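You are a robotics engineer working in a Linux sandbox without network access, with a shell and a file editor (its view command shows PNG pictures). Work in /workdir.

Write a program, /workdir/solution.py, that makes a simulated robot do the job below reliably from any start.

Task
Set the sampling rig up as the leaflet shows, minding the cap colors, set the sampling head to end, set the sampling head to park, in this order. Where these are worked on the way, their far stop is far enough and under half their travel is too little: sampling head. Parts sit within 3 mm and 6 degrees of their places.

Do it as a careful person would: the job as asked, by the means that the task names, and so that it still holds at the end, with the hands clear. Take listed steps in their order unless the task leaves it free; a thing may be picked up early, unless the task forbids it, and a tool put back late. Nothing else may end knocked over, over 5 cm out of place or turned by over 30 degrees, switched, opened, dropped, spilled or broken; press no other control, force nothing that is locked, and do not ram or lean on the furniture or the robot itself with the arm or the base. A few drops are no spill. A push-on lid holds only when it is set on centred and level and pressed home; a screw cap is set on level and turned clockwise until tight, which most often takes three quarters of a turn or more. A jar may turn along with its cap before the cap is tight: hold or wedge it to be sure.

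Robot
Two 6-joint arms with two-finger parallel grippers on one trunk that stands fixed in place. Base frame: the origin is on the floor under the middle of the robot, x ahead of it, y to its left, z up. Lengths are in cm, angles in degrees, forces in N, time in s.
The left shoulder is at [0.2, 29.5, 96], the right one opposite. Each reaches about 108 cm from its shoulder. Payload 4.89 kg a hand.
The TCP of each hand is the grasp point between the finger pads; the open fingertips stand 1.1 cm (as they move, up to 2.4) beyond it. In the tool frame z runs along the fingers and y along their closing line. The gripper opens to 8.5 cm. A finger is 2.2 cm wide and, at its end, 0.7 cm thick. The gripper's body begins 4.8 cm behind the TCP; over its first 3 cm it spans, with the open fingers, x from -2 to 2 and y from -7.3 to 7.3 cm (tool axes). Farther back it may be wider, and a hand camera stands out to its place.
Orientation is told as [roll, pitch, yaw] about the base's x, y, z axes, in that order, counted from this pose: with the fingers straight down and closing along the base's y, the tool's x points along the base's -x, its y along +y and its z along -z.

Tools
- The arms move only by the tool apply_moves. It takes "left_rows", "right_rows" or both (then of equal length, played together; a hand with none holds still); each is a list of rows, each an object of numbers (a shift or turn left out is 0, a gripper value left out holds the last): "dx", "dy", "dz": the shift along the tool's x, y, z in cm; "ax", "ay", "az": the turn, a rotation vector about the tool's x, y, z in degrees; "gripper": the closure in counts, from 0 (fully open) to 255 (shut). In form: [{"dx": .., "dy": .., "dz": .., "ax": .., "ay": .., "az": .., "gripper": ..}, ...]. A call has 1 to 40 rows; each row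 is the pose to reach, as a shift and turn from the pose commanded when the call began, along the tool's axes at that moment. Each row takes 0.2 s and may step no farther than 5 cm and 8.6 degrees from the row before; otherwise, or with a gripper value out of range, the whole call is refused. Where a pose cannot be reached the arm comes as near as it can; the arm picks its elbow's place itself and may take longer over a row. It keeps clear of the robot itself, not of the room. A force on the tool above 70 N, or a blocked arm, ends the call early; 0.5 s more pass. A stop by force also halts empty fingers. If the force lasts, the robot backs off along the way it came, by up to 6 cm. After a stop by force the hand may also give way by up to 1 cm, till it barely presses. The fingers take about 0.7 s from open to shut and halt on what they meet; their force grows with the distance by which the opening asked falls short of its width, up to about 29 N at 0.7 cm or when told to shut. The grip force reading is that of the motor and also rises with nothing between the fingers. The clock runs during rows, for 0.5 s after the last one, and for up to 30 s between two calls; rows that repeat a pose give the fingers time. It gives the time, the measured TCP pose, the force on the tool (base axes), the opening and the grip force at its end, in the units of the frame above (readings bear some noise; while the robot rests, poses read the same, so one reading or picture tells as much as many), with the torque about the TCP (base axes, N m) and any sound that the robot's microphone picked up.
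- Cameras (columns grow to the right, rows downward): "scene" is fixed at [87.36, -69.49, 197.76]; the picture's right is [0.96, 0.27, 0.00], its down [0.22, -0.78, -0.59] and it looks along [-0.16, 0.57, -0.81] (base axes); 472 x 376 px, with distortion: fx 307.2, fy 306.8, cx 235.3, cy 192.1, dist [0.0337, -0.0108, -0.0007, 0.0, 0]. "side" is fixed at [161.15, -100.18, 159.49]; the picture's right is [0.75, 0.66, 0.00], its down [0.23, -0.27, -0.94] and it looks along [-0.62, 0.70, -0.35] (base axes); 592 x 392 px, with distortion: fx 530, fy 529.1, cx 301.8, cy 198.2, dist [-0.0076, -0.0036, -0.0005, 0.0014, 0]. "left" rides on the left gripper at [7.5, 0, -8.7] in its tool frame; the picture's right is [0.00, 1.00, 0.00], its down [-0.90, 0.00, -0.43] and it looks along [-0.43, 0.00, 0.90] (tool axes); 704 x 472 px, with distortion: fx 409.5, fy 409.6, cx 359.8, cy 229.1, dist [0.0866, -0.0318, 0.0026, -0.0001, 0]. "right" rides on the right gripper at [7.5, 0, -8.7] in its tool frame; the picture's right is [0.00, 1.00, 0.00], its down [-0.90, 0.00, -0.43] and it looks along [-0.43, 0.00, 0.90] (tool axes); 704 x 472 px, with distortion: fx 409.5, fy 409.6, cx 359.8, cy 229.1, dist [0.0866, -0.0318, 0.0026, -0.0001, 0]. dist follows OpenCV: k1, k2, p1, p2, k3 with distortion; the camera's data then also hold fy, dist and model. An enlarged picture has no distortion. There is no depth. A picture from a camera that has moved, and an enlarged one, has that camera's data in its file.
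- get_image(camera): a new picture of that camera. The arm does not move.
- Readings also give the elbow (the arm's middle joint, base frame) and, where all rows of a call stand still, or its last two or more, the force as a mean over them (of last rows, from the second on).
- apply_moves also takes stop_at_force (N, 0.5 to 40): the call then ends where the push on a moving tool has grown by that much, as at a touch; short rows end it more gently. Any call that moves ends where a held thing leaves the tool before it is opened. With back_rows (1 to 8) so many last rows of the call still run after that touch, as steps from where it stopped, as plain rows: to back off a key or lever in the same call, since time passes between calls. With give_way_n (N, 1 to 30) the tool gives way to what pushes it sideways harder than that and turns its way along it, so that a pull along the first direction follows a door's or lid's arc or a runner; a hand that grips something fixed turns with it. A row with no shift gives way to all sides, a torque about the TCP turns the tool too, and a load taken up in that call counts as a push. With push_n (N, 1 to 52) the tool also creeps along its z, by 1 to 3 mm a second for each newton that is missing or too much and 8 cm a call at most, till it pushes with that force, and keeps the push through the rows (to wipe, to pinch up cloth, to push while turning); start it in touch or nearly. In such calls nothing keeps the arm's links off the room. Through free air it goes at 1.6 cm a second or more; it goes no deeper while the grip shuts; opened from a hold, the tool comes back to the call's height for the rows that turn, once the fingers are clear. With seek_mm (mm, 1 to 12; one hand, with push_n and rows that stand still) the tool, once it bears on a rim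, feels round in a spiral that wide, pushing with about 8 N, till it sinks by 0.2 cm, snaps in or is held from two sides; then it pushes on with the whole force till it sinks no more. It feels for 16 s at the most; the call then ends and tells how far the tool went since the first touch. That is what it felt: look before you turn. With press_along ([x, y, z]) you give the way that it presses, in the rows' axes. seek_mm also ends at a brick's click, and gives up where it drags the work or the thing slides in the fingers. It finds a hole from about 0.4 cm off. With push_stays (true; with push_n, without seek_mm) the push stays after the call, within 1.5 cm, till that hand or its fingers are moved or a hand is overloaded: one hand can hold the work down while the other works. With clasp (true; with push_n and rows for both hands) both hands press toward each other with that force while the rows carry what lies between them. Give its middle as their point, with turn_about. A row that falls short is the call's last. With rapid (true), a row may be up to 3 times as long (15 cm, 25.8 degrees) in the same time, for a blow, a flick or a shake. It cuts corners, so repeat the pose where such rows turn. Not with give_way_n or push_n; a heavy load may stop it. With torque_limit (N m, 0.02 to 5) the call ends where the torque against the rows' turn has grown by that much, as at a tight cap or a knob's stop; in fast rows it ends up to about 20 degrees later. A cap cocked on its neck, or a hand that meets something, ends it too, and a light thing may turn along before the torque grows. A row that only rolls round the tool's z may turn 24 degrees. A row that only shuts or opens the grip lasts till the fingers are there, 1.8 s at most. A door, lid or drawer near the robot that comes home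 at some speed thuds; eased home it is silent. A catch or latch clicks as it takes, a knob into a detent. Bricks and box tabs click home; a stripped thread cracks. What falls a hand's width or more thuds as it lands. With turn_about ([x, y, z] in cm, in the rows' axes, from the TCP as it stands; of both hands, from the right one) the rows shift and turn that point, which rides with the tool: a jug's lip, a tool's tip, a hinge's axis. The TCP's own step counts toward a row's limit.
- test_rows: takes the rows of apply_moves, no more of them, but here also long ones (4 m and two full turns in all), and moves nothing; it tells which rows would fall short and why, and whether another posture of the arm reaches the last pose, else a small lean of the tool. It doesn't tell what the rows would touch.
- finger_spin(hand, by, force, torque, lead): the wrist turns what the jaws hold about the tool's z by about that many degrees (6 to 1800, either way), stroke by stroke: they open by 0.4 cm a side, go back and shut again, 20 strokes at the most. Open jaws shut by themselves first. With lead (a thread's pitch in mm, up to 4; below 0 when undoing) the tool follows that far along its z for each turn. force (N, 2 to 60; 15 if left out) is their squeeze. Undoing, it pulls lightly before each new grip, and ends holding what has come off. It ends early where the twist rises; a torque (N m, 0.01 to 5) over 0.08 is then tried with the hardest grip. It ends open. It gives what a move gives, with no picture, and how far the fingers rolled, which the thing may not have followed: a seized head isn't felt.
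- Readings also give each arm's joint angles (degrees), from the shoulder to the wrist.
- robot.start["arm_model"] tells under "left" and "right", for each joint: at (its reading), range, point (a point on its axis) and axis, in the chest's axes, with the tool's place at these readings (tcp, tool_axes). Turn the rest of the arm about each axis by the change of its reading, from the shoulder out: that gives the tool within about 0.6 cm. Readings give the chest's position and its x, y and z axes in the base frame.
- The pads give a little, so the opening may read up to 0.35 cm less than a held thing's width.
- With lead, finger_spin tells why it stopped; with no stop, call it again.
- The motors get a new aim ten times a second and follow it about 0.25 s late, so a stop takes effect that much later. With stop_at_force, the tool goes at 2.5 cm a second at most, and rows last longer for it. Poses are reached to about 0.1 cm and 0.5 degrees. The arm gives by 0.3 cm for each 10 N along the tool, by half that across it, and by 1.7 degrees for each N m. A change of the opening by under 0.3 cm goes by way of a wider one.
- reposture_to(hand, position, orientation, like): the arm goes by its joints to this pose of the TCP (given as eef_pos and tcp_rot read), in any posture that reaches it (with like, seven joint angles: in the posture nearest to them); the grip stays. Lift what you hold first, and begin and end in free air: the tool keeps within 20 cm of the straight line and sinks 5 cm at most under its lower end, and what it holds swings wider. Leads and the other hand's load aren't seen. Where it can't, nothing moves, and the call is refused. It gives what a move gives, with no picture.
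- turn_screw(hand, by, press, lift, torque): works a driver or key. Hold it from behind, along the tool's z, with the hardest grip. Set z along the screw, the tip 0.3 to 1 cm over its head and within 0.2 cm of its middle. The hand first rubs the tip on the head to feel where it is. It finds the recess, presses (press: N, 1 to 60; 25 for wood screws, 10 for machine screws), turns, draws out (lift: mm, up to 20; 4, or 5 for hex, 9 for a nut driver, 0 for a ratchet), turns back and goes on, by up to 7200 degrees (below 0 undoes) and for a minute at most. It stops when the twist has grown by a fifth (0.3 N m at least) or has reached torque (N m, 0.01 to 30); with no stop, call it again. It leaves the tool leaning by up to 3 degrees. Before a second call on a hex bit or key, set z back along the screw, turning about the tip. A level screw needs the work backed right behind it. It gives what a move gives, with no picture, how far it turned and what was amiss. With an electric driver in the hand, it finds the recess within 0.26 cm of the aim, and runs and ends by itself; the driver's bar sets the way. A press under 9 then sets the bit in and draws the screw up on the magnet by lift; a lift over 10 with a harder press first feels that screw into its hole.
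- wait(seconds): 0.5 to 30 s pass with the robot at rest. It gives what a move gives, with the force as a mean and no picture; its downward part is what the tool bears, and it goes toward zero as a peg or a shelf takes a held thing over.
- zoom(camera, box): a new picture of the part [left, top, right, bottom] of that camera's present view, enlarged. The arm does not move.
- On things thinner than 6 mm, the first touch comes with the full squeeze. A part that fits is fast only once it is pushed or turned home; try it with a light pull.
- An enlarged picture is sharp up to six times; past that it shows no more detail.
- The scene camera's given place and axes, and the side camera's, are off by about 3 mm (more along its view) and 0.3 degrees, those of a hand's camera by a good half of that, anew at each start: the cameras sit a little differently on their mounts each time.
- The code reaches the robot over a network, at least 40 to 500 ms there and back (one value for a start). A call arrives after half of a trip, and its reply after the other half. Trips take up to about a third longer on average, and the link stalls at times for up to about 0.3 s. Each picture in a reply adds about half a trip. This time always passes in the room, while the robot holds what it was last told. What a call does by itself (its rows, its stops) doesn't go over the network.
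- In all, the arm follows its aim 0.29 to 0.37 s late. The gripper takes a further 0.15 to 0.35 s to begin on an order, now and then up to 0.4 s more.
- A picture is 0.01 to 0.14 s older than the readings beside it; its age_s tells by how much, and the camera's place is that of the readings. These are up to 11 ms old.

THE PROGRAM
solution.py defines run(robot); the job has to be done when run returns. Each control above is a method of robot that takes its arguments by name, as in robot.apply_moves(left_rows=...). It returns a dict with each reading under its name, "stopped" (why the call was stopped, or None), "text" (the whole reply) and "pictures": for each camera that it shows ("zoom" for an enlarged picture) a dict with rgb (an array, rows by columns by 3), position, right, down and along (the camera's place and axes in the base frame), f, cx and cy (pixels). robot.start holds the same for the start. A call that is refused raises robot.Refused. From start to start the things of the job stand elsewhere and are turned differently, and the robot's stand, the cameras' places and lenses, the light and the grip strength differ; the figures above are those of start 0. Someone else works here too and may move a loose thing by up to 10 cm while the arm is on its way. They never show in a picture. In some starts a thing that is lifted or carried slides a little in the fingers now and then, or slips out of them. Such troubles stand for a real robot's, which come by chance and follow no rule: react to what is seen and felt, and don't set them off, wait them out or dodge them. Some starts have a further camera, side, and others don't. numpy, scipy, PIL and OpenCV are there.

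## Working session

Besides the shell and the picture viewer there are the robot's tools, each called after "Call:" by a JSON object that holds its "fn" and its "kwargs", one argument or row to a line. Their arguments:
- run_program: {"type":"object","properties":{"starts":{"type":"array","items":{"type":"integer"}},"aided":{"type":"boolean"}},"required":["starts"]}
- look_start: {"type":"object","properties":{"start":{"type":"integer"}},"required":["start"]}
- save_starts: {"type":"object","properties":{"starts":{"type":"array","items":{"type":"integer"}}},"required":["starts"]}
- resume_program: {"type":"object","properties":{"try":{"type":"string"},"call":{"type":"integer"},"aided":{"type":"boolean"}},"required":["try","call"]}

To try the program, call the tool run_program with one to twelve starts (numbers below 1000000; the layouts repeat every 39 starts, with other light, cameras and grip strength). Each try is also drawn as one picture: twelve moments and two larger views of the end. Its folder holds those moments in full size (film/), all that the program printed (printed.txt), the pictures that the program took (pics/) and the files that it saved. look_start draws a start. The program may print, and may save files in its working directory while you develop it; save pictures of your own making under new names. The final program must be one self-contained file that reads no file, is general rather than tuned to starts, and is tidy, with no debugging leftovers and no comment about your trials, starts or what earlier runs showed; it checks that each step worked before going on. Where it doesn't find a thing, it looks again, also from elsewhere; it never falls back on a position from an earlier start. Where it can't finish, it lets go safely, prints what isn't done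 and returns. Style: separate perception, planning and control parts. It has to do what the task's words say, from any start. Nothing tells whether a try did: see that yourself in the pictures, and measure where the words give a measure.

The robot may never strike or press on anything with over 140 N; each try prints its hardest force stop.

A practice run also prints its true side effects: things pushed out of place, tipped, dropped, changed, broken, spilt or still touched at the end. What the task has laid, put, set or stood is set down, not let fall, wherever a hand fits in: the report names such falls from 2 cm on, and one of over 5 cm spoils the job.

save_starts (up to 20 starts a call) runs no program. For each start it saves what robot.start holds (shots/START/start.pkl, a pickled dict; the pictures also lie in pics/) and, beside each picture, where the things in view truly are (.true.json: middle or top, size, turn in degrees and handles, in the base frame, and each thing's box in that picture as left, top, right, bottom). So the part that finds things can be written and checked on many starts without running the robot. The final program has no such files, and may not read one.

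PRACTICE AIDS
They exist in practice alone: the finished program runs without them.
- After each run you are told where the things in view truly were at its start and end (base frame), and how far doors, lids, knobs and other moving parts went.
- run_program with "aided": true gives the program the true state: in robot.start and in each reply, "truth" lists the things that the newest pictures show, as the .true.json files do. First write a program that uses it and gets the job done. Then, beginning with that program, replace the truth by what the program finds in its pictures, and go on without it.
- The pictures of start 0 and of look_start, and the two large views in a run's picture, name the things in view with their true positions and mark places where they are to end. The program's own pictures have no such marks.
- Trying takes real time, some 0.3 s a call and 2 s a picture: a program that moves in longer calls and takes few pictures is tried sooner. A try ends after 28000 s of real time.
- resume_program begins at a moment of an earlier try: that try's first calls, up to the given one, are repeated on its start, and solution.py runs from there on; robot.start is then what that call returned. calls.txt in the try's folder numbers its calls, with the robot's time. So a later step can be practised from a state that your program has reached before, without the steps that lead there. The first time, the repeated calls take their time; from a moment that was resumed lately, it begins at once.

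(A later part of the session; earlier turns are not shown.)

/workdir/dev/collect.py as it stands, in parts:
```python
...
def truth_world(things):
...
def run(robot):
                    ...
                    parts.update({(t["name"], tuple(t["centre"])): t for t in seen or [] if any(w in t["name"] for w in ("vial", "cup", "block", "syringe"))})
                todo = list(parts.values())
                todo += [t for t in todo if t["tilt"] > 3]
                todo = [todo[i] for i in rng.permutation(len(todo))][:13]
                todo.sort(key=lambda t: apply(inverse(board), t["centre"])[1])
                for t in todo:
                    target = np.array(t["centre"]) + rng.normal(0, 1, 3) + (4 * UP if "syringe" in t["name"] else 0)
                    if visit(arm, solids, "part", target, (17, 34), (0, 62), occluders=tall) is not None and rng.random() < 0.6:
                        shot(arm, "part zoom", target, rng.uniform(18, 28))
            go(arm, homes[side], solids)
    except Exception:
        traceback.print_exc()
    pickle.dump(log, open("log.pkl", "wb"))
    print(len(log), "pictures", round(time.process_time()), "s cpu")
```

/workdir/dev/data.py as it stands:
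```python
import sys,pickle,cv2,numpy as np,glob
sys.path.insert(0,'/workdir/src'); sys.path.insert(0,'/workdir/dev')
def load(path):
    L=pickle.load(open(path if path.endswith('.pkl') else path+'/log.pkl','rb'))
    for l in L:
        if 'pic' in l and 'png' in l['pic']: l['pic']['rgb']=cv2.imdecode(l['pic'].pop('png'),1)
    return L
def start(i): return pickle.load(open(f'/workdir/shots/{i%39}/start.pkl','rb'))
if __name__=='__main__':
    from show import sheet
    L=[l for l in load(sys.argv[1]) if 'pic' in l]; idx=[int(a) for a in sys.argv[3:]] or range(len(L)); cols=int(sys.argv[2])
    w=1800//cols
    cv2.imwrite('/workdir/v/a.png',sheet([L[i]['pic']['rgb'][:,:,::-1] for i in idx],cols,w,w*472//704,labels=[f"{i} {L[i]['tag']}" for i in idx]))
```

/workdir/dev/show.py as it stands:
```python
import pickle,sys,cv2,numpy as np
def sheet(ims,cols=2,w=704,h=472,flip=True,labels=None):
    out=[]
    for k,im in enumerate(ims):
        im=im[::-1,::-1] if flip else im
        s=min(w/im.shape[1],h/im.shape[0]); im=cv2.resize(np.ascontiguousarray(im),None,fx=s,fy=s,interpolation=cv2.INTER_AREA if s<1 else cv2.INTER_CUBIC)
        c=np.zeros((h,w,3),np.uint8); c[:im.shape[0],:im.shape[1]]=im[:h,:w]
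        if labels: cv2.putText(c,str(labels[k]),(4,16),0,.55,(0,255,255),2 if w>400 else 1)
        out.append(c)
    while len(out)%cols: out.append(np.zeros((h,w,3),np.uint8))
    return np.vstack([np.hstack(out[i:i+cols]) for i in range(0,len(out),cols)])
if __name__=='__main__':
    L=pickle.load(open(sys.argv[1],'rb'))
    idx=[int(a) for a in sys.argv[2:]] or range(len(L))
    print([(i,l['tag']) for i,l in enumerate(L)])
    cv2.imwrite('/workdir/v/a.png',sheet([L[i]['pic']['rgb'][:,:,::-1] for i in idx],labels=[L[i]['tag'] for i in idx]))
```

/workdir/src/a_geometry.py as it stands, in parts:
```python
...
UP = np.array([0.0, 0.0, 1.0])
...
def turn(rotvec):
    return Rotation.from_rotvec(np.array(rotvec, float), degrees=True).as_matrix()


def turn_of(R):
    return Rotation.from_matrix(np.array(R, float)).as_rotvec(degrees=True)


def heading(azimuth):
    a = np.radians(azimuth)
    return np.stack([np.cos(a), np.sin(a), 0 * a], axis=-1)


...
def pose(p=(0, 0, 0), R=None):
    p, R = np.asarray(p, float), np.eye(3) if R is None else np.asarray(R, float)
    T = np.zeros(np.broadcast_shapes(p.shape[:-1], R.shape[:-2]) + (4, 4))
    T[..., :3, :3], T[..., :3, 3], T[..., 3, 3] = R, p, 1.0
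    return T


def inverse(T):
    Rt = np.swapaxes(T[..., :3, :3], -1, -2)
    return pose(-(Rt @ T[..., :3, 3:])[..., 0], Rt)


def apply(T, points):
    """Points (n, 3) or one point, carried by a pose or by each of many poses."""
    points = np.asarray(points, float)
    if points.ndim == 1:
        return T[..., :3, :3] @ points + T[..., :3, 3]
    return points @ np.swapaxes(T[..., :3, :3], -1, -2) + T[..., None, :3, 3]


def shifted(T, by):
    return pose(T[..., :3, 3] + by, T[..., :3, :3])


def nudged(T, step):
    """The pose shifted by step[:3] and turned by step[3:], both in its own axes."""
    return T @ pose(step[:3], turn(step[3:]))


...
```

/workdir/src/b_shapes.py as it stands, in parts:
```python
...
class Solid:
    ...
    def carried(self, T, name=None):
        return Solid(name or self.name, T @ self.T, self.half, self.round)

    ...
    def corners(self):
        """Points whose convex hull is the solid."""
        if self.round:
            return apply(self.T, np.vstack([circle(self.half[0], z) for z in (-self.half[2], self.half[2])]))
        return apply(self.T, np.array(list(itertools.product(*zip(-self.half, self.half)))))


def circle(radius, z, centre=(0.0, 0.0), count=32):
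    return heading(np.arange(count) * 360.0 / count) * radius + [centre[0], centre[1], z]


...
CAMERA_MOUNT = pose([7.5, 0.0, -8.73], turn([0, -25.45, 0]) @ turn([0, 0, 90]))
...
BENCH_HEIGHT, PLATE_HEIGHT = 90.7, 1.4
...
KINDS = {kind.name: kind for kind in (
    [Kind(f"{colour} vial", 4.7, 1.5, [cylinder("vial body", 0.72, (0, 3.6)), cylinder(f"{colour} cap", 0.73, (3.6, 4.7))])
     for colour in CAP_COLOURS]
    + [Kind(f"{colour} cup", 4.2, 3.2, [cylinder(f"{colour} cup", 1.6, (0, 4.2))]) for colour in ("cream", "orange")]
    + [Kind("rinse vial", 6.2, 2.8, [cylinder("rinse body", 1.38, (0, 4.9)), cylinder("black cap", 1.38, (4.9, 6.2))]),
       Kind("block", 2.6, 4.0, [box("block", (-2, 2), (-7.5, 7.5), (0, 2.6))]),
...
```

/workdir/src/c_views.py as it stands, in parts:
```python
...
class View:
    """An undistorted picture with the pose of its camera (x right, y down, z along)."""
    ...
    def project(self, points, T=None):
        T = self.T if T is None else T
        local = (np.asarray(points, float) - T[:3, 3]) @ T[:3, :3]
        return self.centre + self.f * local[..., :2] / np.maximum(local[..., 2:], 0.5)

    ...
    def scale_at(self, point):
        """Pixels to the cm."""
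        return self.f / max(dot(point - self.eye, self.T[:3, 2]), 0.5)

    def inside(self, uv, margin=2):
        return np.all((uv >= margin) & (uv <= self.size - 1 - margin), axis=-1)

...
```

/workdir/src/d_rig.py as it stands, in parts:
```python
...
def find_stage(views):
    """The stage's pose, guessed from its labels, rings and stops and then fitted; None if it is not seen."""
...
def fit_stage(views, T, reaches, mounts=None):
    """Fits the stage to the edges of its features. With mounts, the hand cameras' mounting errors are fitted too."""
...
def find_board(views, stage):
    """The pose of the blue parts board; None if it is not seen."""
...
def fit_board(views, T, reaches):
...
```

Call:
{"fn": "run_program", "kwargs": {
  "starts": [56,59,60,61,63,64,65,66,67,72,73,75],
  "aided": true
}}

```text
start 56: the program ran to its end; ended at 128 s after 76 calls; force stops 0; side effects: none; picture: runs/009_start56/film.png
truly, at the start (base frame, cm): sampling rig stage middle [59.5, 22.5, 99.4], turned -90.0 degrees; five-well block middle [50.7, -11.7, 92.6], turned -90.0 degrees; green-capped screening vial middle [47.1, -28.8, 93.0], turned 176.0 degrees; white-capped screening vial middle [54.9, -24.2, 93.6], turned -16.0 degrees; yellow-capped screening vial middle [45.5, -7.0, 93.0], turned -151.0 degrees; red-capped screening vial middle [64.4, -33.0, 93.0], turned -103.0 degrees; blue-capped screening vial middle [69.9, -24.5, 91.4], turned -88.0 degrees; black-capped rinse vial middle [45.7, 7.6, 93.8], turned 113.0 degrees; black-capped rinse vial middle [70.7, -14.1, 93.8], turned -28.0 degrees; cream wash cup middle [55.1, -32.2, 92.8], turned -1.0 degrees; orange waste cup middle [70.6, -31.7, 92.8], turned 49.0 degrees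; sampling syringe middle [64.1, -23.3, 97.8], turned -90.0 degrees; sampling head middle [60.2, 38.7, 106.9], slid to 0.0 (shut 0.0, open 32.4)
truly, at the end (base frame, cm): sampling rig stage middle [59.5, 22.5, 99.4], turned -90.0 degrees; five-well block middle [50.7, -11.7, 92.6], turned -90.0 degrees; green-capped screening vial middle [47.1, -28.8, 93.0], turned 176.0 degrees; white-capped screening vial middle [54.9, -24.2, 93.6], turned -16.0 degrees; yellow-capped screening vial middle [45.5, -7.0, 93.0], turned -151.0 degrees; red-capped screening vial middle [64.4, -33.0, 93.0], turned -103.0 degrees; blue-capped screening vial middle [69.9, -24.5, 91.4], turned -88.0 degrees; black-capped rinse vial middle [45.7, 7.6, 93.8], turned 113.0 degrees; black-capped rinse vial middle [70.7, -14.1, 93.8], turned -28.0 degrees; cream wash cup middle [55.1, -32.2, 92.8], turned -1.0 degrees; orange waste cup middle [70.6, -31.7, 92.8], turned 49.0 degrees; sampling syringe middle [64.1, -23.3, 97.8], turned -90.0 degrees; sampling head middle [60.2, 38.7, 106.9], slid to 0.0 (shut 0.0, open 32.4)
truly, parts that move: sampling head slides from 0 (shut) to 324 (open) mm: 0 at the start, 0 to 0 on the way, 0 at the end; hotplate power switch turns from -12 (shut) to 12 (open) degrees: 12 at the start, 12 to 12 on the way, 12 at the end; stir knob turns from 0 (shut) to 270 (open) degrees: 0 at the start, 0 to 0 on the way, 0 at the end
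38 pictures 7 s cpu

start 59: the program ran to its end; ended at 134 s after 77 calls; force stops 0; side effects: none; picture: runs/009_start59/film.png
truly, at the start (base frame, cm): sampling rig stage middle [69.5, 12.5, 99.4], turned -90.0 degrees; five-well block middle [60.7, -21.7, 92.6], turned -90.0 degrees; green-capped screening vial middle [74.4, -42.7, 93.0], turned -107.0 degrees; white-capped screening vial middle [79.1, -35.0, 92.1], turned 60.0 degrees; yellow-capped screening vial middle [73.8, -15.6, 93.6], turned -108.0 degrees; red-capped screening vial middle [70.7, -44.1, 93.0], turned 133.0 degrees; blue-capped screening vial middle [67.7, -32.7, 93.6], turned -136.0 degrees; black-capped rinse vial middle [79.6, -27.8, 93.8], turned 3.0 degrees; black-capped rinse vial middle [66.2, -41.5, 93.8], turned -71.0 degrees; cream wash cup middle [59.5, -42.3, 92.8], turned 111.0 degrees; orange waste cup middle [80.6, -21.9, 92.8], turned -31.0 degrees; sampling syringe middle [74.1, -33.3, 97.8], turned -90.0 degrees; sampling head middle [70.2, 28.7, 106.9], slid to 0.0 (shut 0.0, open 32.4)
truly, at the end (base frame, cm): sampling rig stage middle [69.5, 12.5, 99.4], turned -90.0 degrees; five-well block middle [60.7, -21.7, 92.6], turned -90.0 degrees; green-capped screening vial middle [74.4, -42.7, 93.0], turned -107.0 degrees; white-capped screening vial middle [79.1, -35.0, 92.1], turned 60.0 degrees; yellow-capped screening vial middle [73.8, -15.6, 93.6], turned -108.0 degrees; red-capped screening vial middle [70.7, -44.1, 93.0], turned 133.0 degrees; blue-capped screening vial middle [67.7, -32.7, 93.6], turned -136.0 degrees; black-capped rinse vial middle [79.6, -27.8, 93.8], turned 3.0 degrees; black-capped rinse vial middle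 [66.2, -41.5, 93.8], turned -71.0 degrees; cream wash cup middle [59.5, -42.3, 92.8], turned 111.0 degrees; orange waste cup middle [80.6, -21.9, 92.8], turned -31.0 degrees; sampling syringe middle [74.1, -33.3, 97.8], turned -90.0 degrees; sampling head middle [70.2, 28.7, 106.9], slid to 0.0 (shut 0.0, open 32.4)
truly, parts that move: sampling head slides from 0 (shut) to 324 (open) mm: 0 at the start, 0 to 0 on the way, 0 at the end; hotplate power switch turns from -12 (shut) to 12 (open) degrees: 12 at the start, 12 to 12 on the way, 12 at the end
39 pictures 7 s cpu

start 60: the program ran to its end; ended at 134 s after 79 calls; force stops 0; side effects: none; picture: runs/009_start60/film.png
truly, at the start (base frame, cm): sampling rig stage middle [64.5, 7.5, 99.4], turned -90.0 degrees; five-well block middle [51.9, -27.9, 92.5], turned -94.0 degrees; green-capped screening vial middle [74.4, -36.0, 93.0], turned 134.0 degrees; white-capped screening vial middle [68.3, -43.4, 91.4], turned -26.0 degrees; yellow-capped screening vial middle [59.1, -46.0, 93.0], turned -116.0 degrees; red-capped screening vial middle [51.9, -9.3, 93.0], turned -92.0 degrees; blue-capped screening vial middle [74.7, -28.5, 93.0], turned -163.0 degrees; black-capped rinse vial middle [70.7, -45.8, 93.8], turned 51.0 degrees; black-capped rinse vial middle [60.8, -38.9, 94.4], turned 96.0 degrees; cream wash cup middle [54.2, -47.5, 92.8], turned 152.0 degrees; orange waste cup middle [74.0, -23.3, 93.1], turned 25.0 degrees; sampling syringe middle [69.1, -38.3, 97.8], turned -90.0 degrees; sampling head middle [65.2, 23.7, 106.9], slid to 0.0 (shut 0.0, open 32.4)
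truly, at the end (base frame, cm): sampling rig stage middle [64.5, 7.5, 99.4], turned -90.0 degrees; five-well block middle [51.9, -27.9, 92.5], turned -94.0 degrees; green-capped screening vial middle [74.4, -36.0, 93.0], turned 134.0 degrees; white-capped screening vial middle [68.3, -43.4, 91.4], turned -26.0 degrees; yellow-capped screening vial middle [59.1, -46.0, 93.0], turned -116.0 degrees; red-capped screening vial middle [51.9, -9.3, 93.0], turned -92.0 degrees; blue-capped screening vial middle [74.7, -28.5, 93.0], turned -163.0 degrees; black-capped rinse vial middle [70.7, -45.8, 93.8], turned 51.0 degrees; black-capped rinse vial middle [60.8, -38.9, 94.4], turned 96.0 degrees; cream wash cup middle [54.2, -47.5, 92.8], turned 152.0 degrees; orange waste cup middle [74.0, -23.3, 93.1], turned 25.0 degrees; sampling syringe middle [69.1, -38.3, 97.8], turned -90.0 degrees; sampling head middle [65.2, 23.7, 106.9], slid to 0.0 (shut 0.0, open 32.4)
truly, parts that move: sampling head slides from 0 (shut) to 324 (open) mm: 0 at the start, 0 to 0 on the way, 0 at the end
41 pictures 7 s cpu

start 61: the program ran to its end; ended at 125 s after 79 calls; force stops 0; side effects: none; picture: runs/009_start61/film.png
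truly, at the start (base frame, cm): sampling rig stage middle [54.5, 17.5, 99.4], turned -90.0 degrees; five-well block middle [45.7, -16.7, 92.6], turned -90.0 degrees; green-capped screening vial middle [58.9, -19.4, 93.6], turned -176.0 degrees; white-capped screening vial middle [65.3, -8.4, 91.4], turned 90.0 degrees; yellow-capped screening vial middle [55.9, -19.9, 93.6], turned -38.0 degrees; red-capped screening vial middle [41.7, 5.2, 93.0], turned 53.0 degrees; blue-capped screening vial middle [51.3, -39.3, 93.0], turned -167.0 degrees; black-capped rinse vial middle [54.6, -29.6, 94.4], turned -96.0 degrees; black-capped rinse vial middle [46.0, -37.0, 93.8], turned -44.0 degrees; cream wash cup middle [45.9, -28.4, 93.4], turned -90.0 degrees; orange waste cup middle [57.0, -36.2, 92.8], turned -55.0 degrees; sampling syringe middle [59.1, -28.3, 97.8], turned -90.0 degrees; sampling head middle [55.2, 33.7, 106.9], slid to 0.0 (shut 0.0, open 32.4)
truly, at the end (base frame, cm): sampling rig stage middle [54.5, 17.5, 99.4], turned -90.0 degrees; five-well block middle [45.7, -16.7, 92.6], turned -90.0 degrees; green-capped screening vial middle [58.9, -19.4, 93.6], turned -176.0 degrees; white-capped screening vial middle [65.3, -8.4, 91.4], turned 90.0 degrees; yellow-capped screening vial middle [55.9, -19.9, 93.6], turned -38.0 degrees; red-capped screening vial middle [41.7, 5.2, 93.0], turned 53.0 degrees; blue-capped screening vial middle [51.3, -39.3, 93.0], turned -167.0 degrees; black-capped rinse vial middle [54.6, -29.6, 94.4], turned -96.0 degrees; black-capped rinse vial middle [46.0, -37.0, 93.8], turned -44.0 degrees; cream wash cup middle [45.9, -28.4, 93.4], turned -90.0 degrees; orange waste cup middle [57.0, -36.2, 92.8], turned -55.0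 degrees; sampling syringe middle [59.1, -28.3, 97.8], turned -90.0 degrees; sampling head middle [55.2, 33.7, 106.9], slid to 0.0 (shut 0.0, open 32.4); rig leaflet middle [55.0, 63.5, 104.0], turned -90.0 degrees
truly, parts that move: sampling head slides from 0 (shut) to 324 (open) mm: 0 at the start, 0 to 0 on the way, 0 at the end
41 pictures 8 s cpu

start 63: the program ran to its end; ended at 128 s after 78 calls; force stops 0; side effects: none; picture: runs/009_start63/film.png
truly, at the start (base frame, cm): sampling rig stage middle [74.5, 2.5, 99.4], turned -90.0 degrees; five-well block middle [65.7, -31.7, 92.6], turned -90.0 degrees; green-capped screening vial middle [84.3, -24.7, 93.0], turned -69.0 degrees; white-capped screening vial middle [71.2, -53.1, 93.0], turned -122.0 degrees; yellow-capped screening vial middle [85.0, -31.3, 93.0], turned -84.0 degrees; red-capped screening vial middle [60.2, -34.7, 93.0], turned -167.0 degrees; blue-capped screening vial middle [60.8, -22.1, 93.0], turned 138.0 degrees; black-capped rinse vial middle [74.1, -34.6, 94.4], turned -10.0 degrees; black-capped rinse vial middle [73.2, -49.7, 92.1], turned -174.0 degrees; cream wash cup middle [83.7, -49.1, 93.1], turned -162.0 degrees; orange waste cup middle [85.0, -39.7, 92.8], turned -19.0 degrees; sampling syringe middle [79.1, -43.3, 97.8], turned -90.0 degrees; sampling head middle [75.2, 18.7, 106.9], slid to 0.0 (shut 0.0, open 32.4)
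truly, at the end (base frame, cm): sampling rig stage middle [74.5, 2.5, 99.4], turned -90.0 degrees; five-well block middle [65.7, -31.7, 92.6], turned -90.0 degrees; green-capped screening vial middle [84.3, -24.7, 93.0], turned -69.0 degrees; white-capped screening vial middle [71.2, -53.1, 93.0], turned -122.0 degrees; yellow-capped screening vial middle [85.0, -31.3, 93.0], turned -84.0 degrees; red-capped screening vial middle [60.2, -34.7, 93.0], turned -167.0 degrees; blue-capped screening vial middle [60.8, -22.1, 93.0], turned 138.0 degrees; black-capped rinse vial middle [74.1, -34.6, 94.4], turned -10.0 degrees; black-capped rinse vial middle [73.2, -49.7, 92.1], turned -174.0 degrees; cream wash cup middle [83.7, -49.1, 93.1], turned -162.0 degrees; orange waste cup middle [85.0, -39.7, 92.8], turned -19.0 degrees; sampling syringe middle [79.1, -43.3, 97.8], turned -90.0 degrees; sampling head middle [75.2, 18.7, 106.9], slid to 0.0 (shut 0.0, open 32.4)
truly, parts that move: sampling head slides from 0 (shut) to 324 (open) mm: 0 at the start, 0 to 0 on the way, 0 at the end; hotplate power switch turns from -12 (shut) to 12 (open) degrees: 12 at the start, 12 to 12 on the way, 12 at the end
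38 pictures 7 s cpu

start 64: the program ran to its end; ended at 156 s after 79 calls; force stops 0; side effects: none; picture: runs/009_start64/film.png
truly, at the start (base frame, cm): sampling rig stage middle [69.5, 2.5, 99.4], turned -90.0 degrees; five-well block middle [79.7, -44.9, 92.5], turned 90.0 degrees; green-capped screening vial middle [58.2, -50.2, 93.0], turned -104.0 degrees; white-capped screening vial middle [80.2, -33.4, 91.4], turned 90.0 degrees; yellow-capped screening vial middle [74.0, -34.4, 93.6], turned 170.0 degrees; red-capped screening vial middle [70.9, -41.7, 93.6], turned -90.0 degrees; blue-capped screening vial middle [64.7, -45.4, 93.6], turned 71.0 degrees; black-capped rinse vial middle [74.1, -26.1, 94.4], turned -90.0 degrees; black-capped rinse vial middle [72.3, -48.9, 93.8], turned -38.0 degrees; cream wash cup middle [66.7, -51.4, 92.8], turned 67.0 degrees; orange waste cup middle [60.0, -34.6, 93.4], turned 133.0 degrees; sampling syringe middle [74.1, -43.3, 97.8], turned -90.0 degrees; sampling head middle [70.2, 18.7, 106.9], slid to 0.0 (shut 0.0, open 32.4)
truly, at the end (base frame, cm): sampling rig stage middle [69.5, 2.5, 99.4], turned -90.0 degrees; five-well block middle [79.7, -44.9, 92.5], turned 90.0 degrees; green-capped screening vial middle [58.2, -50.2, 93.0], turned -104.0 degrees; white-capped screening vial middle [80.2, -33.4, 91.4], turned 90.0 degrees; yellow-capped screening vial middle [74.0, -34.4, 93.6], turned 170.0 degrees; red-capped screening vial middle [70.9, -41.7, 93.6], turned -90.0 degrees; blue-capped screening vial middle [64.7, -45.4, 93.6], turned 71.0 degrees; black-capped rinse vial middle [74.1, -26.1, 94.4], turned -90.0 degrees; black-capped rinse vial middle [72.3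, -48.9, 93.8], turned -38.0 degrees; cream wash cup middle [66.7, -51.4, 92.8], turned 67.0 degrees; orange waste cup middle [60.0, -34.6, 93.4], turned 133.0 degrees; sampling syringe middle [74.1, -43.3, 97.8], turned -90.0 degrees; sampling head middle [70.2, 18.7, 106.9], slid to 0.0 (shut 0.0, open 32.4)
truly, parts that move: sampling head slides from 0 (shut) to 324 (open) mm: 0 at the start, 0 to 0 on the way, 0 at the end; hotplate power switch turns from -12 (shut) to 12 (open) degrees: 12 at the start, 12 to 12 on the way, 12 at the end
41 pictures 7 s cpu

start 65: the program ran to its end; ended at 138 s after 78 calls; force stops 0; side effects: none; picture: runs/009_start65/film.png
truly, at the start (base frame, cm): sampling rig stage middle [69.5, 17.5, 99.4], turned -90.0 degrees; five-well block middle [60.7, -16.7, 92.6], turned -90.0 degrees; green-capped screening vial middle [80.4, -16.8, 93.0], turned 157.0 degrees; white-capped screening vial middle [71.4, -38.2, 93.0], turned 108.0 degrees; yellow-capped screening vial middle [65.6, -6.1, 92.6], turned -13.0 degrees; red-capped screening vial middle [74.5, -6.3, 92.9], turned 137.0 degrees; blue-capped screening vial middle [80.0, -26.0, 91.4], turned -90.0 degrees; black-capped rinse vial middle [77.7, -37.2, 93.8], turned -21.0 degrees; black-capped rinse vial middle [77.0, -33.1, 92.1], turned 111.0 degrees; cream wash cup middle [67.2, -28.8, 93.4], turned -157.0 degrees; orange waste cup middle [74.1, -22.0, 93.4], turned -90.0 degrees; sampling syringe middle [74.1, -28.3, 97.8], turned -90.0 degrees; sampling head middle [70.2, 33.7, 106.9], slid to -0.0 (shut 0.0, open 32.4)
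truly, at the end (base frame, cm): sampling rig stage middle [69.5, 17.5, 99.4], turned -90.0 degrees; five-well block middle [60.7, -16.7, 92.6], turned -90.0 degrees; green-capped screening vial middle [80.4, -16.8, 93.0], turned 157.0 degrees; white-capped screening vial middle [71.4, -38.2, 93.0], turned 108.0 degrees; yellow-capped screening vial middle [65.6, -6.1, 92.6], turned -13.0 degrees; red-capped screening vial middle [74.5, -6.3, 92.9], turned 137.0 degrees; blue-capped screening vial middle [80.0, -26.0, 91.4], turned -90.0 degrees; black-capped rinse vial middle [77.7, -37.2, 93.8], turned -21.0 degrees; black-capped rinse vial middle [77.0, -33.1, 92.1], turned 111.0 degrees; cream wash cup middle [67.2, -28.8, 93.4], turned -157.0 degrees; orange waste cup middle [74.1, -22.0, 93.4], turned -90.0 degrees; sampling syringe middle [74.1, -28.3, 97.8], turned -90.0 degrees; sampling head middle [70.2, 33.7, 106.9], slid to -0.0 (shut 0.0, open 32.4)
truly, parts that move: sampling head slides from 0 (shut) to 324 (open) mm: -0 at the start, -0 to -0 on the way, -0 at the end; hotplate power switch turns from -12 (shut) to 12 (open) degrees: 12 at the start, 12 to 12 on the way, 12 at the end; stir knob turns from 0 (shut) to 270 (open) degrees: 0 at the start, 0 to 0 on the way, 0 at the end
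39 pictures 7 s cpu

start 66: the program ran to its end; ended at 145 s after 78 calls; force stops 0; side effects: none; picture: runs/009_start66/film.png
truly, at the start (base frame, cm): sampling rig stage middle [74.5, 7.5, 99.4], turned -90.0 degrees; five-well block middle [65.7, -26.7, 92.6], turned -90.0 degrees; green-capped screening vial middle [85.7, -25.3, 91.4], turned -92.0 degrees; white-capped screening vial middle [85.1, -32.9, 93.0], turned 57.0 degrees; yellow-capped screening vial middle [81.4, -47.1, 93.0], turned -159.0 degrees; red-capped screening vial middle [63.0, -46.6, 93.0], turned -50.0 degrees; blue-capped screening vial middle [60.5, -23.3, 93.0], turned 149.0 degrees; black-capped rinse vial middle [79.1, -21.1, 94.4], turned -90.0 degrees; black-capped rinse vial middle [71.0, -45.2, 93.8], turned 64.0 degrees; cream wash cup middle [79.0, -43.0, 92.8], turned 92.0 degrees; orange waste cup middle [75.8, -33.5, 93.4], turned -157.0 degrees; sampling syringe middle [79.1, -38.3, 97.8], turned -90.0 degrees; sampling head middle [75.2, 23.7, 106.9], slid to 0.0 (shut 0.0, open 32.4)
truly, at the end (base frame, cm): sampling rig stage middle [74.5, 7.5, 99.4], turned -90.0 degrees; five-well block middle [65.7, -26.7, 92.6], turned -90.0 degrees; green-capped screening vial middle [85.7, -25.3, 91.4], turned -92.0 degrees; white-capped screening vial middle [85.1, -32.9, 93.0], turned 57.0 degrees; yellow-capped screening vial middle [81.4, -47.1, 93.0], turned -159.0 degrees; red-capped screening vial middle [63.0, -46.6, 93.0], turned -50.0 degrees; blue-capped screening vial middle [60.5, -23.3, 93.0], turned 149.0 degrees; black-capped rinse vial middle [79.1, -21.1, 94.4], turned -90.0 degrees; black-capped rinse vial middle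 [71.0, -45.2, 93.8], turned 64.0 degrees; cream wash cup middle [79.0, -43.0, 92.8], turned 92.0 degrees; orange waste cup middle [75.8, -33.5, 93.4], turned -157.0 degrees; sampling syringe middle [79.1, -38.3, 97.8], turned -90.0 degrees; sampling head middle [75.2, 23.7, 106.9], slid to 0.0 (shut 0.0, open 32.4)
truly, parts that move: sampling head slides from 0 (shut) to 324 (open) mm: 0 at the start, 0 to 0 on the way, 0 at the end; hotplate power switch turns from -12 (shut) to 12 (open) degrees: 12 at the start, 12 to 12 on the way, 12 at the end; stir knob turns from 0 (shut) to 270 (open) degrees: 0 at the start, 0 to 0 on the way, 0 at the end
39 pictures 7 s cpu

start 67: the program ran to its end; ended at 139 s after 78 calls; force stops 0; side effects: none; picture: runs/009_start67/film.png
truly, at the start (base frame, cm): sampling rig stage middle [69.5, 7.5, 99.4], turned -90.0 degrees; five-well block middle [60.7, -26.7, 92.6], turned -90.0 degrees; green-capped screening vial middle [73.0, -16.1, 92.6], turned -4.0 degrees; white-capped screening vial middle [56.9, -43.9, 93.0], turned -86.0 degrees; yellow-capped screening vial middle [55.3, -30.2, 93.0], turned 95.0 degrees; red-capped screening vial middle [78.3, -31.0, 93.0], turned 24.0 degrees; blue-capped screening vial middle [56.5, -17.0, 93.0], turned -21.0 degrees; black-capped rinse vial middle [63.9, -44.8, 93.8], turned 107.0 degrees; black-capped rinse vial middle [78.1, -48.6, 93.8], turned 113.0 degrees; cream wash cup middle [71.5, -46.3, 92.8], turned -100.0 degrees; orange waste cup middle [80.4, -26.2, 92.8], turned 106.0 degrees; sampling syringe middle [74.1, -38.3, 97.8], turned -90.0 degrees; sampling head middle [70.2, 23.7, 106.9], slid to 0.0 (shut 0.0, open 32.4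)
truly, at the end (base frame, cm): sampling rig stage middle [69.5, 7.5, 99.4], turned -90.0 degrees; five-well block middle [60.7, -26.7, 92.6], turned -90.0 degrees; green-capped screening vial middle [73.0, -16.1, 92.6], turned -4.0 degrees; white-capped screening vial middle [56.9, -43.9, 93.0], turned -86.0 degrees; yellow-capped screening vial middle [55.3, -30.2, 93.0], turned 95.0 degrees; red-capped screening vial middle [78.3, -31.0, 93.0], turned 24.0 degrees; blue-capped screening vial middle [56.5, -17.0, 93.0], turned -21.0 degrees; black-capped rinse vial middle [63.9, -44.8, 93.8], turned 107.0 degrees; black-capped rinse vial middle [78.1, -48.6, 93.8], turned 113.0 degrees; cream wash cup middle [71.5, -46.3, 92.8], turned -100.0 degrees; orange waste cup middle [80.4, -26.2, 92.8], turned 106.0 degrees; sampling syringe middle [74.1, -38.3, 97.8], turned -90.0 degrees; sampling head middle [70.2, 23.7, 106.9], slid to 0.0 (shut 0.0, open 32.4)
truly, parts that move: sampling head slides from 0 (shut) to 324 (open) mm: 0 at the start, 0 to 0 on the way, 0 at the end; hotplate power switch turns from -12 (shut) to 12 (open) degrees: 12 at the start, 12 to 12 on the way, 12 at the end; stir knob turns from 0 (shut) to 270 (open) degrees: 0 at the start, 0 to 0 on the way, 0 at the end
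40 pictures 7 s cpu

start 72: the program ran to its end; ended at 148 s after 79 calls; force stops 0; side effects: none; picture: runs/009_start72/film.png
truly, at the start (base frame, cm): sampling rig stage middle [69.5, 22.5, 99.4], turned -90.0 degrees; five-well block middle [60.7, -11.7, 92.6], turned -90.0 degrees; green-capped screening vial middle [69.6, -7.0, 93.6], turned -180.0 degrees; white-capped screening vial middle [61.7, -32.9, 93.0], turned -128.0 degrees; yellow-capped screening vial middle [57.9, -30.6, 93.0], turned 47.0 degrees; red-capped screening vial middle [55.0, -22.6, 93.0], turned 29.0 degrees; blue-capped screening vial middle [80.3, -10.4, 93.0], turned -8.0 degrees; black-capped rinse vial middle [80.3, -20.5, 93.8], turned -81.0 degrees; black-capped rinse vial middle [81.9, -3.4, 92.1], turned 90.0 degrees; cream wash cup middle [60.9, -23.4, 93.4], turned -90.0 degrees; orange waste cup middle [68.6, -31.1, 92.8], turned -69.0 degrees; sampling syringe middle [74.1, -23.3, 97.8], turned -90.0 degrees; sampling head middle [70.2, 38.7, 106.9], slid to 0.0 (shut 0.0, open 32.4)
truly, at the end (base frame, cm): sampling rig stage middle [69.5, 22.5, 99.4], turned -90.0 degrees; five-well block middle [60.7, -11.7, 92.6], turned -90.0 degrees; green-capped screening vial middle [69.6, -7.0, 93.6], turned -180.0 degrees; white-capped screening vial middle [61.7, -32.9, 93.0], turned -128.0 degrees; yellow-capped screening vial middle [57.9, -30.6, 93.0], turned 47.0 degrees; red-capped screening vial middle [55.0, -22.6, 93.0], turned 29.0 degrees; blue-capped screening vial middle [80.3, -10.4, 93.0], turned -8.0 degrees; black-capped rinse vial middle [80.3, -20.5, 93.8], turned -81.0 degrees; black-capped rinse vial middle [81.9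, -3.4, 92.1], turned 90.0 degrees; cream wash cup middle [60.9, -23.4, 93.4], turned -90.0 degrees; orange waste cup middle [68.6, -31.1, 92.8], turned -69.0 degrees; sampling syringe middle [74.1, -23.3, 97.8], turned -90.0 degrees; sampling head middle [70.2, 38.7, 106.9], slid to 0.0 (shut 0.0, open 32.4)
truly, parts that move: sampling head slides from 0 (shut) to 324 (open) mm: 0 at the start, 0 to 0 on the way, 0 at the end; hotplate power switch turns from -12 (shut) to 12 (open) degrees: 12 at the start, 12 to 12 on the way, 12 at the end
41 pictures 7 s cpu

start 73: the program ran to its end; ended at 150 s after 79 calls; force stops 0; side effects: none; picture: runs/009_start73/film.png
truly, at the start (base frame, cm): sampling rig stage middle [64.5, 12.5, 99.4], turned -90.0 degrees; five-well block middle [55.7, -21.7, 92.6], turned -90.0 degrees; green-capped screening vial middle [51.3, -10.7, 93.0], turned 144.0 degrees; white-capped screening vial middle [56.4, -33.4, 93.6], turned -160.0 degrees; yellow-capped screening vial middle [74.7, -13.5, 93.0], turned 2.0 degrees; red-capped screening vial middle [63.4, -40.2, 93.0], turned 110.0 degrees; blue-capped screening vial middle [67.6, -40.9, 93.0], turned 80.0 degrees; black-capped rinse vial middle [75.8, -25.9, 92.1], turned -89.0 degrees; black-capped rinse vial middle [74.6, -30.9, 93.8], turned 173.0 degrees; cream wash cup middle [63.4, -35.1, 93.4], turned 55.0 degrees; orange waste cup middle [70.9, -37.6, 92.3], turned -86.0 degrees; sampling syringe middle [69.1, -33.3, 97.8], turned -90.0 degrees; sampling head middle [65.2, 28.7, 106.9], slid to 0.0 (shut 0.0, open 32.4)
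truly, at the end (base frame, cm): sampling rig stage middle [64.5, 12.5, 99.4], turned -90.0 degrees; five-well block middle [55.7, -21.7, 92.6], turned -90.0 degrees; green-capped screening vial middle [51.3, -10.7, 93.0], turned 144.0 degrees; white-capped screening vial middle [56.4, -33.4, 93.6], turned -160.0 degrees; yellow-capped screening vial middle [74.7, -13.5, 93.0], turned 2.0 degrees; red-capped screening vial middle [63.4, -40.2, 93.0], turned 110.0 degrees; blue-capped screening vial middle [67.6, -40.9, 93.0], turned 80.0 degrees; black-capped rinse vial middle [75.8, -25.9, 92.1], turned -89.0 degrees; black-capped rinse vial middle [74.6, -30.9, 93.8], turned 173.0 degrees; cream wash cup middle [63.4, -35.1, 93.4], turned 55.0 degrees; orange waste cup middle [70.9, -37.6, 92.3], turned -86.0 degrees; sampling syringe middle [69.1, -33.3, 97.8], turned -90.0 degrees; sampling head middle [65.2, 28.7, 106.9], slid to 0.0 (shut 0.0, open 32.4)
truly, parts that move: sampling head slides from 0 (shut) to 324 (open) mm: 0 at the start, 0 to 0 on the way, 0 at the end
40 pictures 7 s cpu

start 75: the program ran to its end; ended at 146 s after 78 calls; force stops 0; side effects: none; picture: runs/009_start75/film.png
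truly, at the start (base frame, cm): sampling rig stage middle [69.5, 12.5, 99.4], turned -90.0 degrees; five-well block middle [60.7, -21.7, 92.6], turned -90.0 degrees; green-capped screening vial middle [76.5, -11.9, 93.4], turned 29.0 degrees; white-capped screening vial middle [80.2, -20.3, 93.0], turned 99.0 degrees; yellow-capped screening vial middle [78.6, -41.8, 93.0], turned 141.0 degrees; red-capped screening vial middle [73.5, -44.5, 93.0], turned -62.0 degrees; blue-capped screening vial middle [55.1, -13.4, 93.0], turned -17.0 degrees; black-capped rinse vial middle [76.2, -39.5, 92.1], turned -80.0 degrees; black-capped rinse vial middle [69.0, -34.9, 94.4], turned -64.0 degrees; cream wash cup middle [68.5, -41.1, 92.8], turned -136.0 degrees; orange waste cup middle [69.1, -16.1, 93.4], turned -161.0 degrees; sampling syringe middle [74.1, -33.3, 97.8], turned -90.0 degrees; sampling head middle [70.2, 28.7, 106.9], slid to 0.0 (shut 0.0, open 32.4)
truly, at the end (base frame, cm): sampling rig stage middle [69.5, 12.5, 99.4], turned -90.0 degrees; five-well block middle [60.7, -21.7, 92.6], turned -90.0 degrees; green-capped screening vial middle [76.5, -11.9, 93.4], turned 29.0 degrees; white-capped screening vial middle [80.2, -20.3, 93.0], turned 99.0 degrees; yellow-capped screening vial middle [78.6, -41.8, 93.0], turned 141.0 degrees; red-capped screening vial middle [73.5, -44.5, 93.0], turned -62.0 degrees; blue-capped screening vial middle [55.1, -13.4, 93.0], turned -17.0 degrees; black-capped rinse vial middle [76.2, -39.5, 92.1], turned -80.0 degrees; black-capped rinse vial middle [69.0, -34.9, 94.4], turned -64.0 degrees; cream wash cup middle [68.5, -41.1, 92.8], turned -136.0 degrees; orange waste cup middle [69.1, -16.1, 93.4], turned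 -161.0 degrees; sampling syringe middle [74.1, -33.3, 97.8], turned -90.0 degrees; sampling head middle [70.2, 28.7, 106.9], slid to 0.0 (shut 0.0, open 32.4)
truly, parts that move: sampling head slides from 0 (shut) to 324 (open) mm: 0 at the start, 0 to 0 on the way, 0 at the end; hotplate power switch turns from -12 (shut) to 12 (open) degrees: 12 at the start, 12 to 12 on the way, 12 at the end
41 pictures 7 s cpu
```

```bash
cd /workdir; mkdir -p data; cat > dev/prep.py <<'E'
import sys,os,time; sys.path[:0]=['/workdir/src','/workdir/dev']
from data import *
from collect import truth_world
from d_rig import *
np.set_printoptions(precision=2,suppress=True,linewidth=170)
def err(T,G):
    E=inverse(G)@T; return np.r_[T[:3,3]-G[:3,3],turn_of(E[:3,:3])[2]]
for r in sys.argv[1:]:
    out='data/'+os.path.basename(r)+'.cal'
    if os.path.exists(out): continue
    L=load(r)
    if len(L)<10: continue
    stage,board,head,solids=truth_world([t for l in L for t in l['truth']])
    V=[View(l['pic'],l['side']) for l in L if l['tag']=='overview']
    T=find_stage(V); B=find_board(V,T)
    A=[View(l['pic'],l['side']) for l in L if l['tag'] in('stage','head','survey','overview','part')]
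    g=fit_stage(A,T,(.6,.3,.15,.1),{'left':np.zeros(6),'right':np.zeros(6)})
    B2=fit_board(A,shifted(B,(g.T[2,3]-PLATE_HEIGHT-B[2,3])*UP),(.4,.2))
    print(r[5:],err(T,stage),err(B,board),'|',err(g.T,stage),err(B2,board),flush=True)
    pickle.dump(dict(stage=g.T,board=B2,mounts=g.mounts,true_stage=stage,true_board=board),open(out,'wb'))
E
python3 dev/prep.py runs/00[789]_*
```

```text
007_start46 [ 0.03 -0.07  0.35 -0.5 ] [-0.01 -0.01  0.35 -0.12] | [0.01 0.01 0.   0.03] [0.02 0.06 0.   0.26]
008_start40 [-0.11  0.18 -0.28  0.1 ] [-0.12  0.12 -0.28  0.34] | [-0.03 -0.02  0.04  0.02] [-0.07 -0.06  0.04  0.65]
008_start41 [ 0.23  0.05  0.28 -0.14] [-0.06 -0.1   0.28 -0.1 ] | [0.09 0.01 0.03 0.08] [ 0.09 -0.06  0.03  0.02]
008_start43 [ 0.29 -0.25 -0.02  0.19] [ 0.05 -0.18 -0.02  0.4 ] | [ 0.06  0.02  0.01 -0.03] [ 0.01  0.02  0.01 -0.22]
008_start47 [ 0.31  0.12  0.18 -0.01] [0.12 0.04 0.18 0.08] | [0.03 0.   0.05 0.13] [ 0.01 -0.09  0.05  0.33]
008_start53 [ 0.04  0.19 -0.15  0.21] [ 0.16  0.22 -0.15  0.37] | [-0.01  0.01  0.05 -0.09] [ 0.03  0.01  0.05 -0.23]
008_start58 [ 0.12 -0.04  0.31 -0.12] [ 0.01 -0.04  0.31  0.29] | [ 0.04  0.11  0.06 -0.03] [ 0.09  0.18  0.06 -0.05]
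009_start56 [-0.15 -0.06  0.55 -0.08] [-0.05 -0.    0.55 -0.1 ] | [-0.01 -0.02  0.04  0.02] [-0.04  0.09  0.04  0.06]
009_start59 [ 0.06  0.21 -0.54  0.03] [ 0.12 -0.16 -0.54  0.03] | [ 0.02  0.    0.02 -0.06] [0.01 0.06 0.02 0.19]
009_start60 [ 0.01  0.2  -0.16  0.03] [-0.25  0.02 -0.16 -0.24] | [ 0.04  0.06  0.04 -0.09] [-0.11  0.01  0.04  0.31]
009_start61 [-0.04 -0.39  0.03 -0.65] [-0.22 -0.37  0.03  0.1 ] | [-0.03 -0.02  0.02  0.01] [-0.04 -0.11  0.02  0.18]
009_start63 [-0.18 -0.07  0.16 -0.77] [-0.13 -0.07  0.16  0.2 ] | [-0.    0.01  0.01 -0.01] [-0.05 -0.01  0.01  0.28]
009_start64 [-0.08  0.12  0.04  0.03] [0.05 0.03 0.04 0.18] | [-0.02 -0.02  0.06 -0.04] [-0.01 -0.08  0.06  0.01]
009_start65 [ 0.05 -0.03 -0.14 -0.19] [ 0.17 -0.12 -0.14  0.1 ] | [0.03 0.01 0.05 0.06] [-0.   -0.03  0.05  0.06]
009_start66 [0.02 0.08 0.13 0.3 ] [ 0.15 -0.02  0.13 -0.08] | [-0.   -0.06  0.15 -0.12] [-0.1  -0.07  0.15 -0.  ]
009_start67 [ 0.4   0.25 -0.3  -0.08] [ 0.46 -0.02 -0.3  -0.02] | [-0.03  0.03  0.04 -0.08] [0.01 0.03 0.04 0.14]
009_start72 [ 0.11 -0.15 -0.01 -0.  ] [ 0.11 -0.16 -0.01  0.08] | [0.05 0.01 0.04 0.05] [0.01 0.04 0.04 0.01]
009_start73 [-0.23  0.2   0.06 -0.16] [-0.06  0.11  0.06  0.17] | [-0.09  0.04  0.06 -0.01] [-0.13  0.    0.06  0.27]
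009_start75 [-0.1   0.06  0.28 -0.67] [-0.16  0.04  0.28 -0.04] | [ 0.03  0.06  0.01 -0.1 ] [-0.08  0.1   0.01  0.14]
```

```bash
cd /workdir; cat > dev/gt.py <<'E'
import sys,os; sys.path[:0]=['/workdir/src','/workdir/dev']
from data import *
from d_rig import *
from show import sheet
np.set_printoptions(precision=2,suppress=True,linewidth=170)
def kind_of(name):
    if 'screening' in name: return name.split('-')[0]+' vial'
    for k,w in (('rinse vial','rinse'),('cream cup','cream'),('orange cup','orange'),('block','block'),('syringe','syringe')):
        if w in name: return k
def views_of(r,tags=None):
    L=load(r); cal=pickle.load(open('data/'+os.path.basename(r)+'.cal','rb')); V=[]
    for l in L:
        if 'pic' not in l or (tags and l['tag'] not in tags): continue
        v=View(l['pic'],l['side']); v.T=nudged(v.reported,cal['mounts'][l['side']]); v.tag=l['tag']; v.truth=l['truth']; v.gap=l['gap']; v.pic=l['pic']
        v.tool=v.reported@inverse(CAMERA_MOUNT); V.append(v)
    return V,cal
def hull_of(kind): return np.vstack([s.corners() for s in KINDS[kind].sections])
def true_parts(V):
    """static scene: list of (kind,T,tilt)"""
    groups=[]
    for v in V:
        for t in v.truth:
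            k=kind_of(t['name'])
            if not k: continue
            for g in groups:
                if g[0]==k and np.linalg.norm(np.subtract(g[1]['centre'],t['centre']))<.6: break
            else: g=[k,t,[]]; groups.append(g)
            if 'box' in t and v.f>500 or 'box' in t and v.tag in('part','survey'): g[2].append((v,t['box']))
    out=[]
    for k,t,obs in groups:
        h=KINDS[k].height; c=np.array(t['centre'],float); R0=turn([0,0,t['yaw']+90])
        def P(az): R=turn(t['tilt']*heading(az+90))@R0; return pose(c-h/2*R[:,2],R)
        az=0
        if t['tilt']>1:
            H=hull_of(k); AZ=np.arange(0,360,2.); E=np.zeros(len(AZ))
            for v,b in obs:
                if not v.inside(v.project(c),30): continue
                for i,a in enumerate(AZ):
                    uv=v.project(apply(P(a),H),v.reported)+.5; e=(np.r_[uv.min(0),uv.max(0)]-b)/v.scale_at(c); E[i]+=np.minimum(e**2,.3).sum()
            az=AZ[np.argmin(E)]
        out.append(dict(kind=k,T=P(az),tilt=t['tilt'],az=az,truth=t,n=len(obs)))
    return out
def draw(v,im,corners,col=(0,255,0),S=1,off=(0,0)):
    uv=(v.project(corners)-off+.5)*S-.5; cv2.polylines(im,[np.round(cv2.convexHull(uv.astype('f4'))*16).astype(int)],True,col,1,cv2.LINE_AA,4)
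def crop(v,c,half,size=300,solids=(),extra=()):
    s=v.scale_at(c); S=size/(2*half*s); off=v.project(c)-half*s
    M=np.array([[S,0,(-off[0]+.5)*S-.5],[0,S,(-off[1]+.5)*S-.5]]); im=cv2.warpAffine(v.rgb[:,:,::-1].copy(),M,(size,size),flags=cv2.INTER_CUBIC)
    for s in solids: draw(v,im,s.corners(),S=S,off=off)
    for e in extra: draw(v,im,e,(255,0,255),S=S,off=off)
    return im
if __name__=='__main__':
    ims=[];lab=[]
    for r in sys.argv[1:]:
        V,cal=views_of(r,('part','part zoom','survey')); 
        for p in true_parts(V):
            if p['tilt']<=1: continue
            c=np.array(p['truth']['centre']); W=[v for v in V if v.inside(v.project(c),60)]; W.sort(key=lambda v:-v.scale_at(c))
            print(r[-7:],p['kind'],p['tilt'],p['az'],p['truth']['yaw'],p['n'],end=' | ')
            for v in W[:1]:
                ims.append(crop(v,c,KINDS[p['kind']].width*.5+3 if p['kind']!='block' else 9,220,[s.carried(p['T']) for s in KINDS[p['kind']].sections],[apply(p['T'],circle(.5,KINDS[p['kind']].height))])); lab.append(r[-2:]+' '+p['kind'])
    cv2.imwrite('v/a.png',sheet(ims,8,220,220,False,lab))
E
python3 dev/gt.py runs/007_start46 runs/00[89]_*
```

```text
start46 red vial 90 0.0 89.0 0 | start46 blue vial 63 0.0 -155.0 0 | start40 rinse vial 90 0.0 91.0 0 | start41 rinse vial 90 0.0 -77.0 0 | start41 orange cup 91 0.0 -86.0 0 | start43 green vial 90 0.0 -130.0 0 | start43 rinse vial 90 0.0 -42.0 0 | start47 blue vial 90 0.0 -90.0 0 | start47 orange cup 14 0.0 -12.0 0 | start58 orange cup 14 0.0 131.0 0 | start56 blue vial 90 0.0 -88.0 0 | start59 white vial 92 0.0 60.0 0 | start60 block 12 0.0 -94.0 0 | start60 white vial 90 0.0 -26.0 0 | start60 orange cup 14 0.0 25.0 0 | start61 white vial 90 0.0 90.0 0 | start63 rinse vial 90 0.0 -174.0 0 | start63 cream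 cup 14 0.0 -162.0 0 | start64 block 15 0.0 90.0 0 | start64 white vial 90 0.0 90.0 0 | start65 yellow vial 60 0.0 -13.0 0 | start65 red vial 50 0.0 137.0 0 | start65 blue vial 90 0.0 -90.0 0 | start65 rinse vial 90 0.0 111.0 0 | start66 green vial 90 0.0 -92.0 0 | start67 green vial 62 0.0 -4.0 0 | start72 rinse vial 90 0.0 90.0 0 | start73 rinse vial 90 0.0 -89.0 0 | start73 orange cup 91 0.0 -86.0 0 | start75 green vial 19 0.0 29.0 0 | start75 rinse vial 90 0.0 -80.0 0 | 
```

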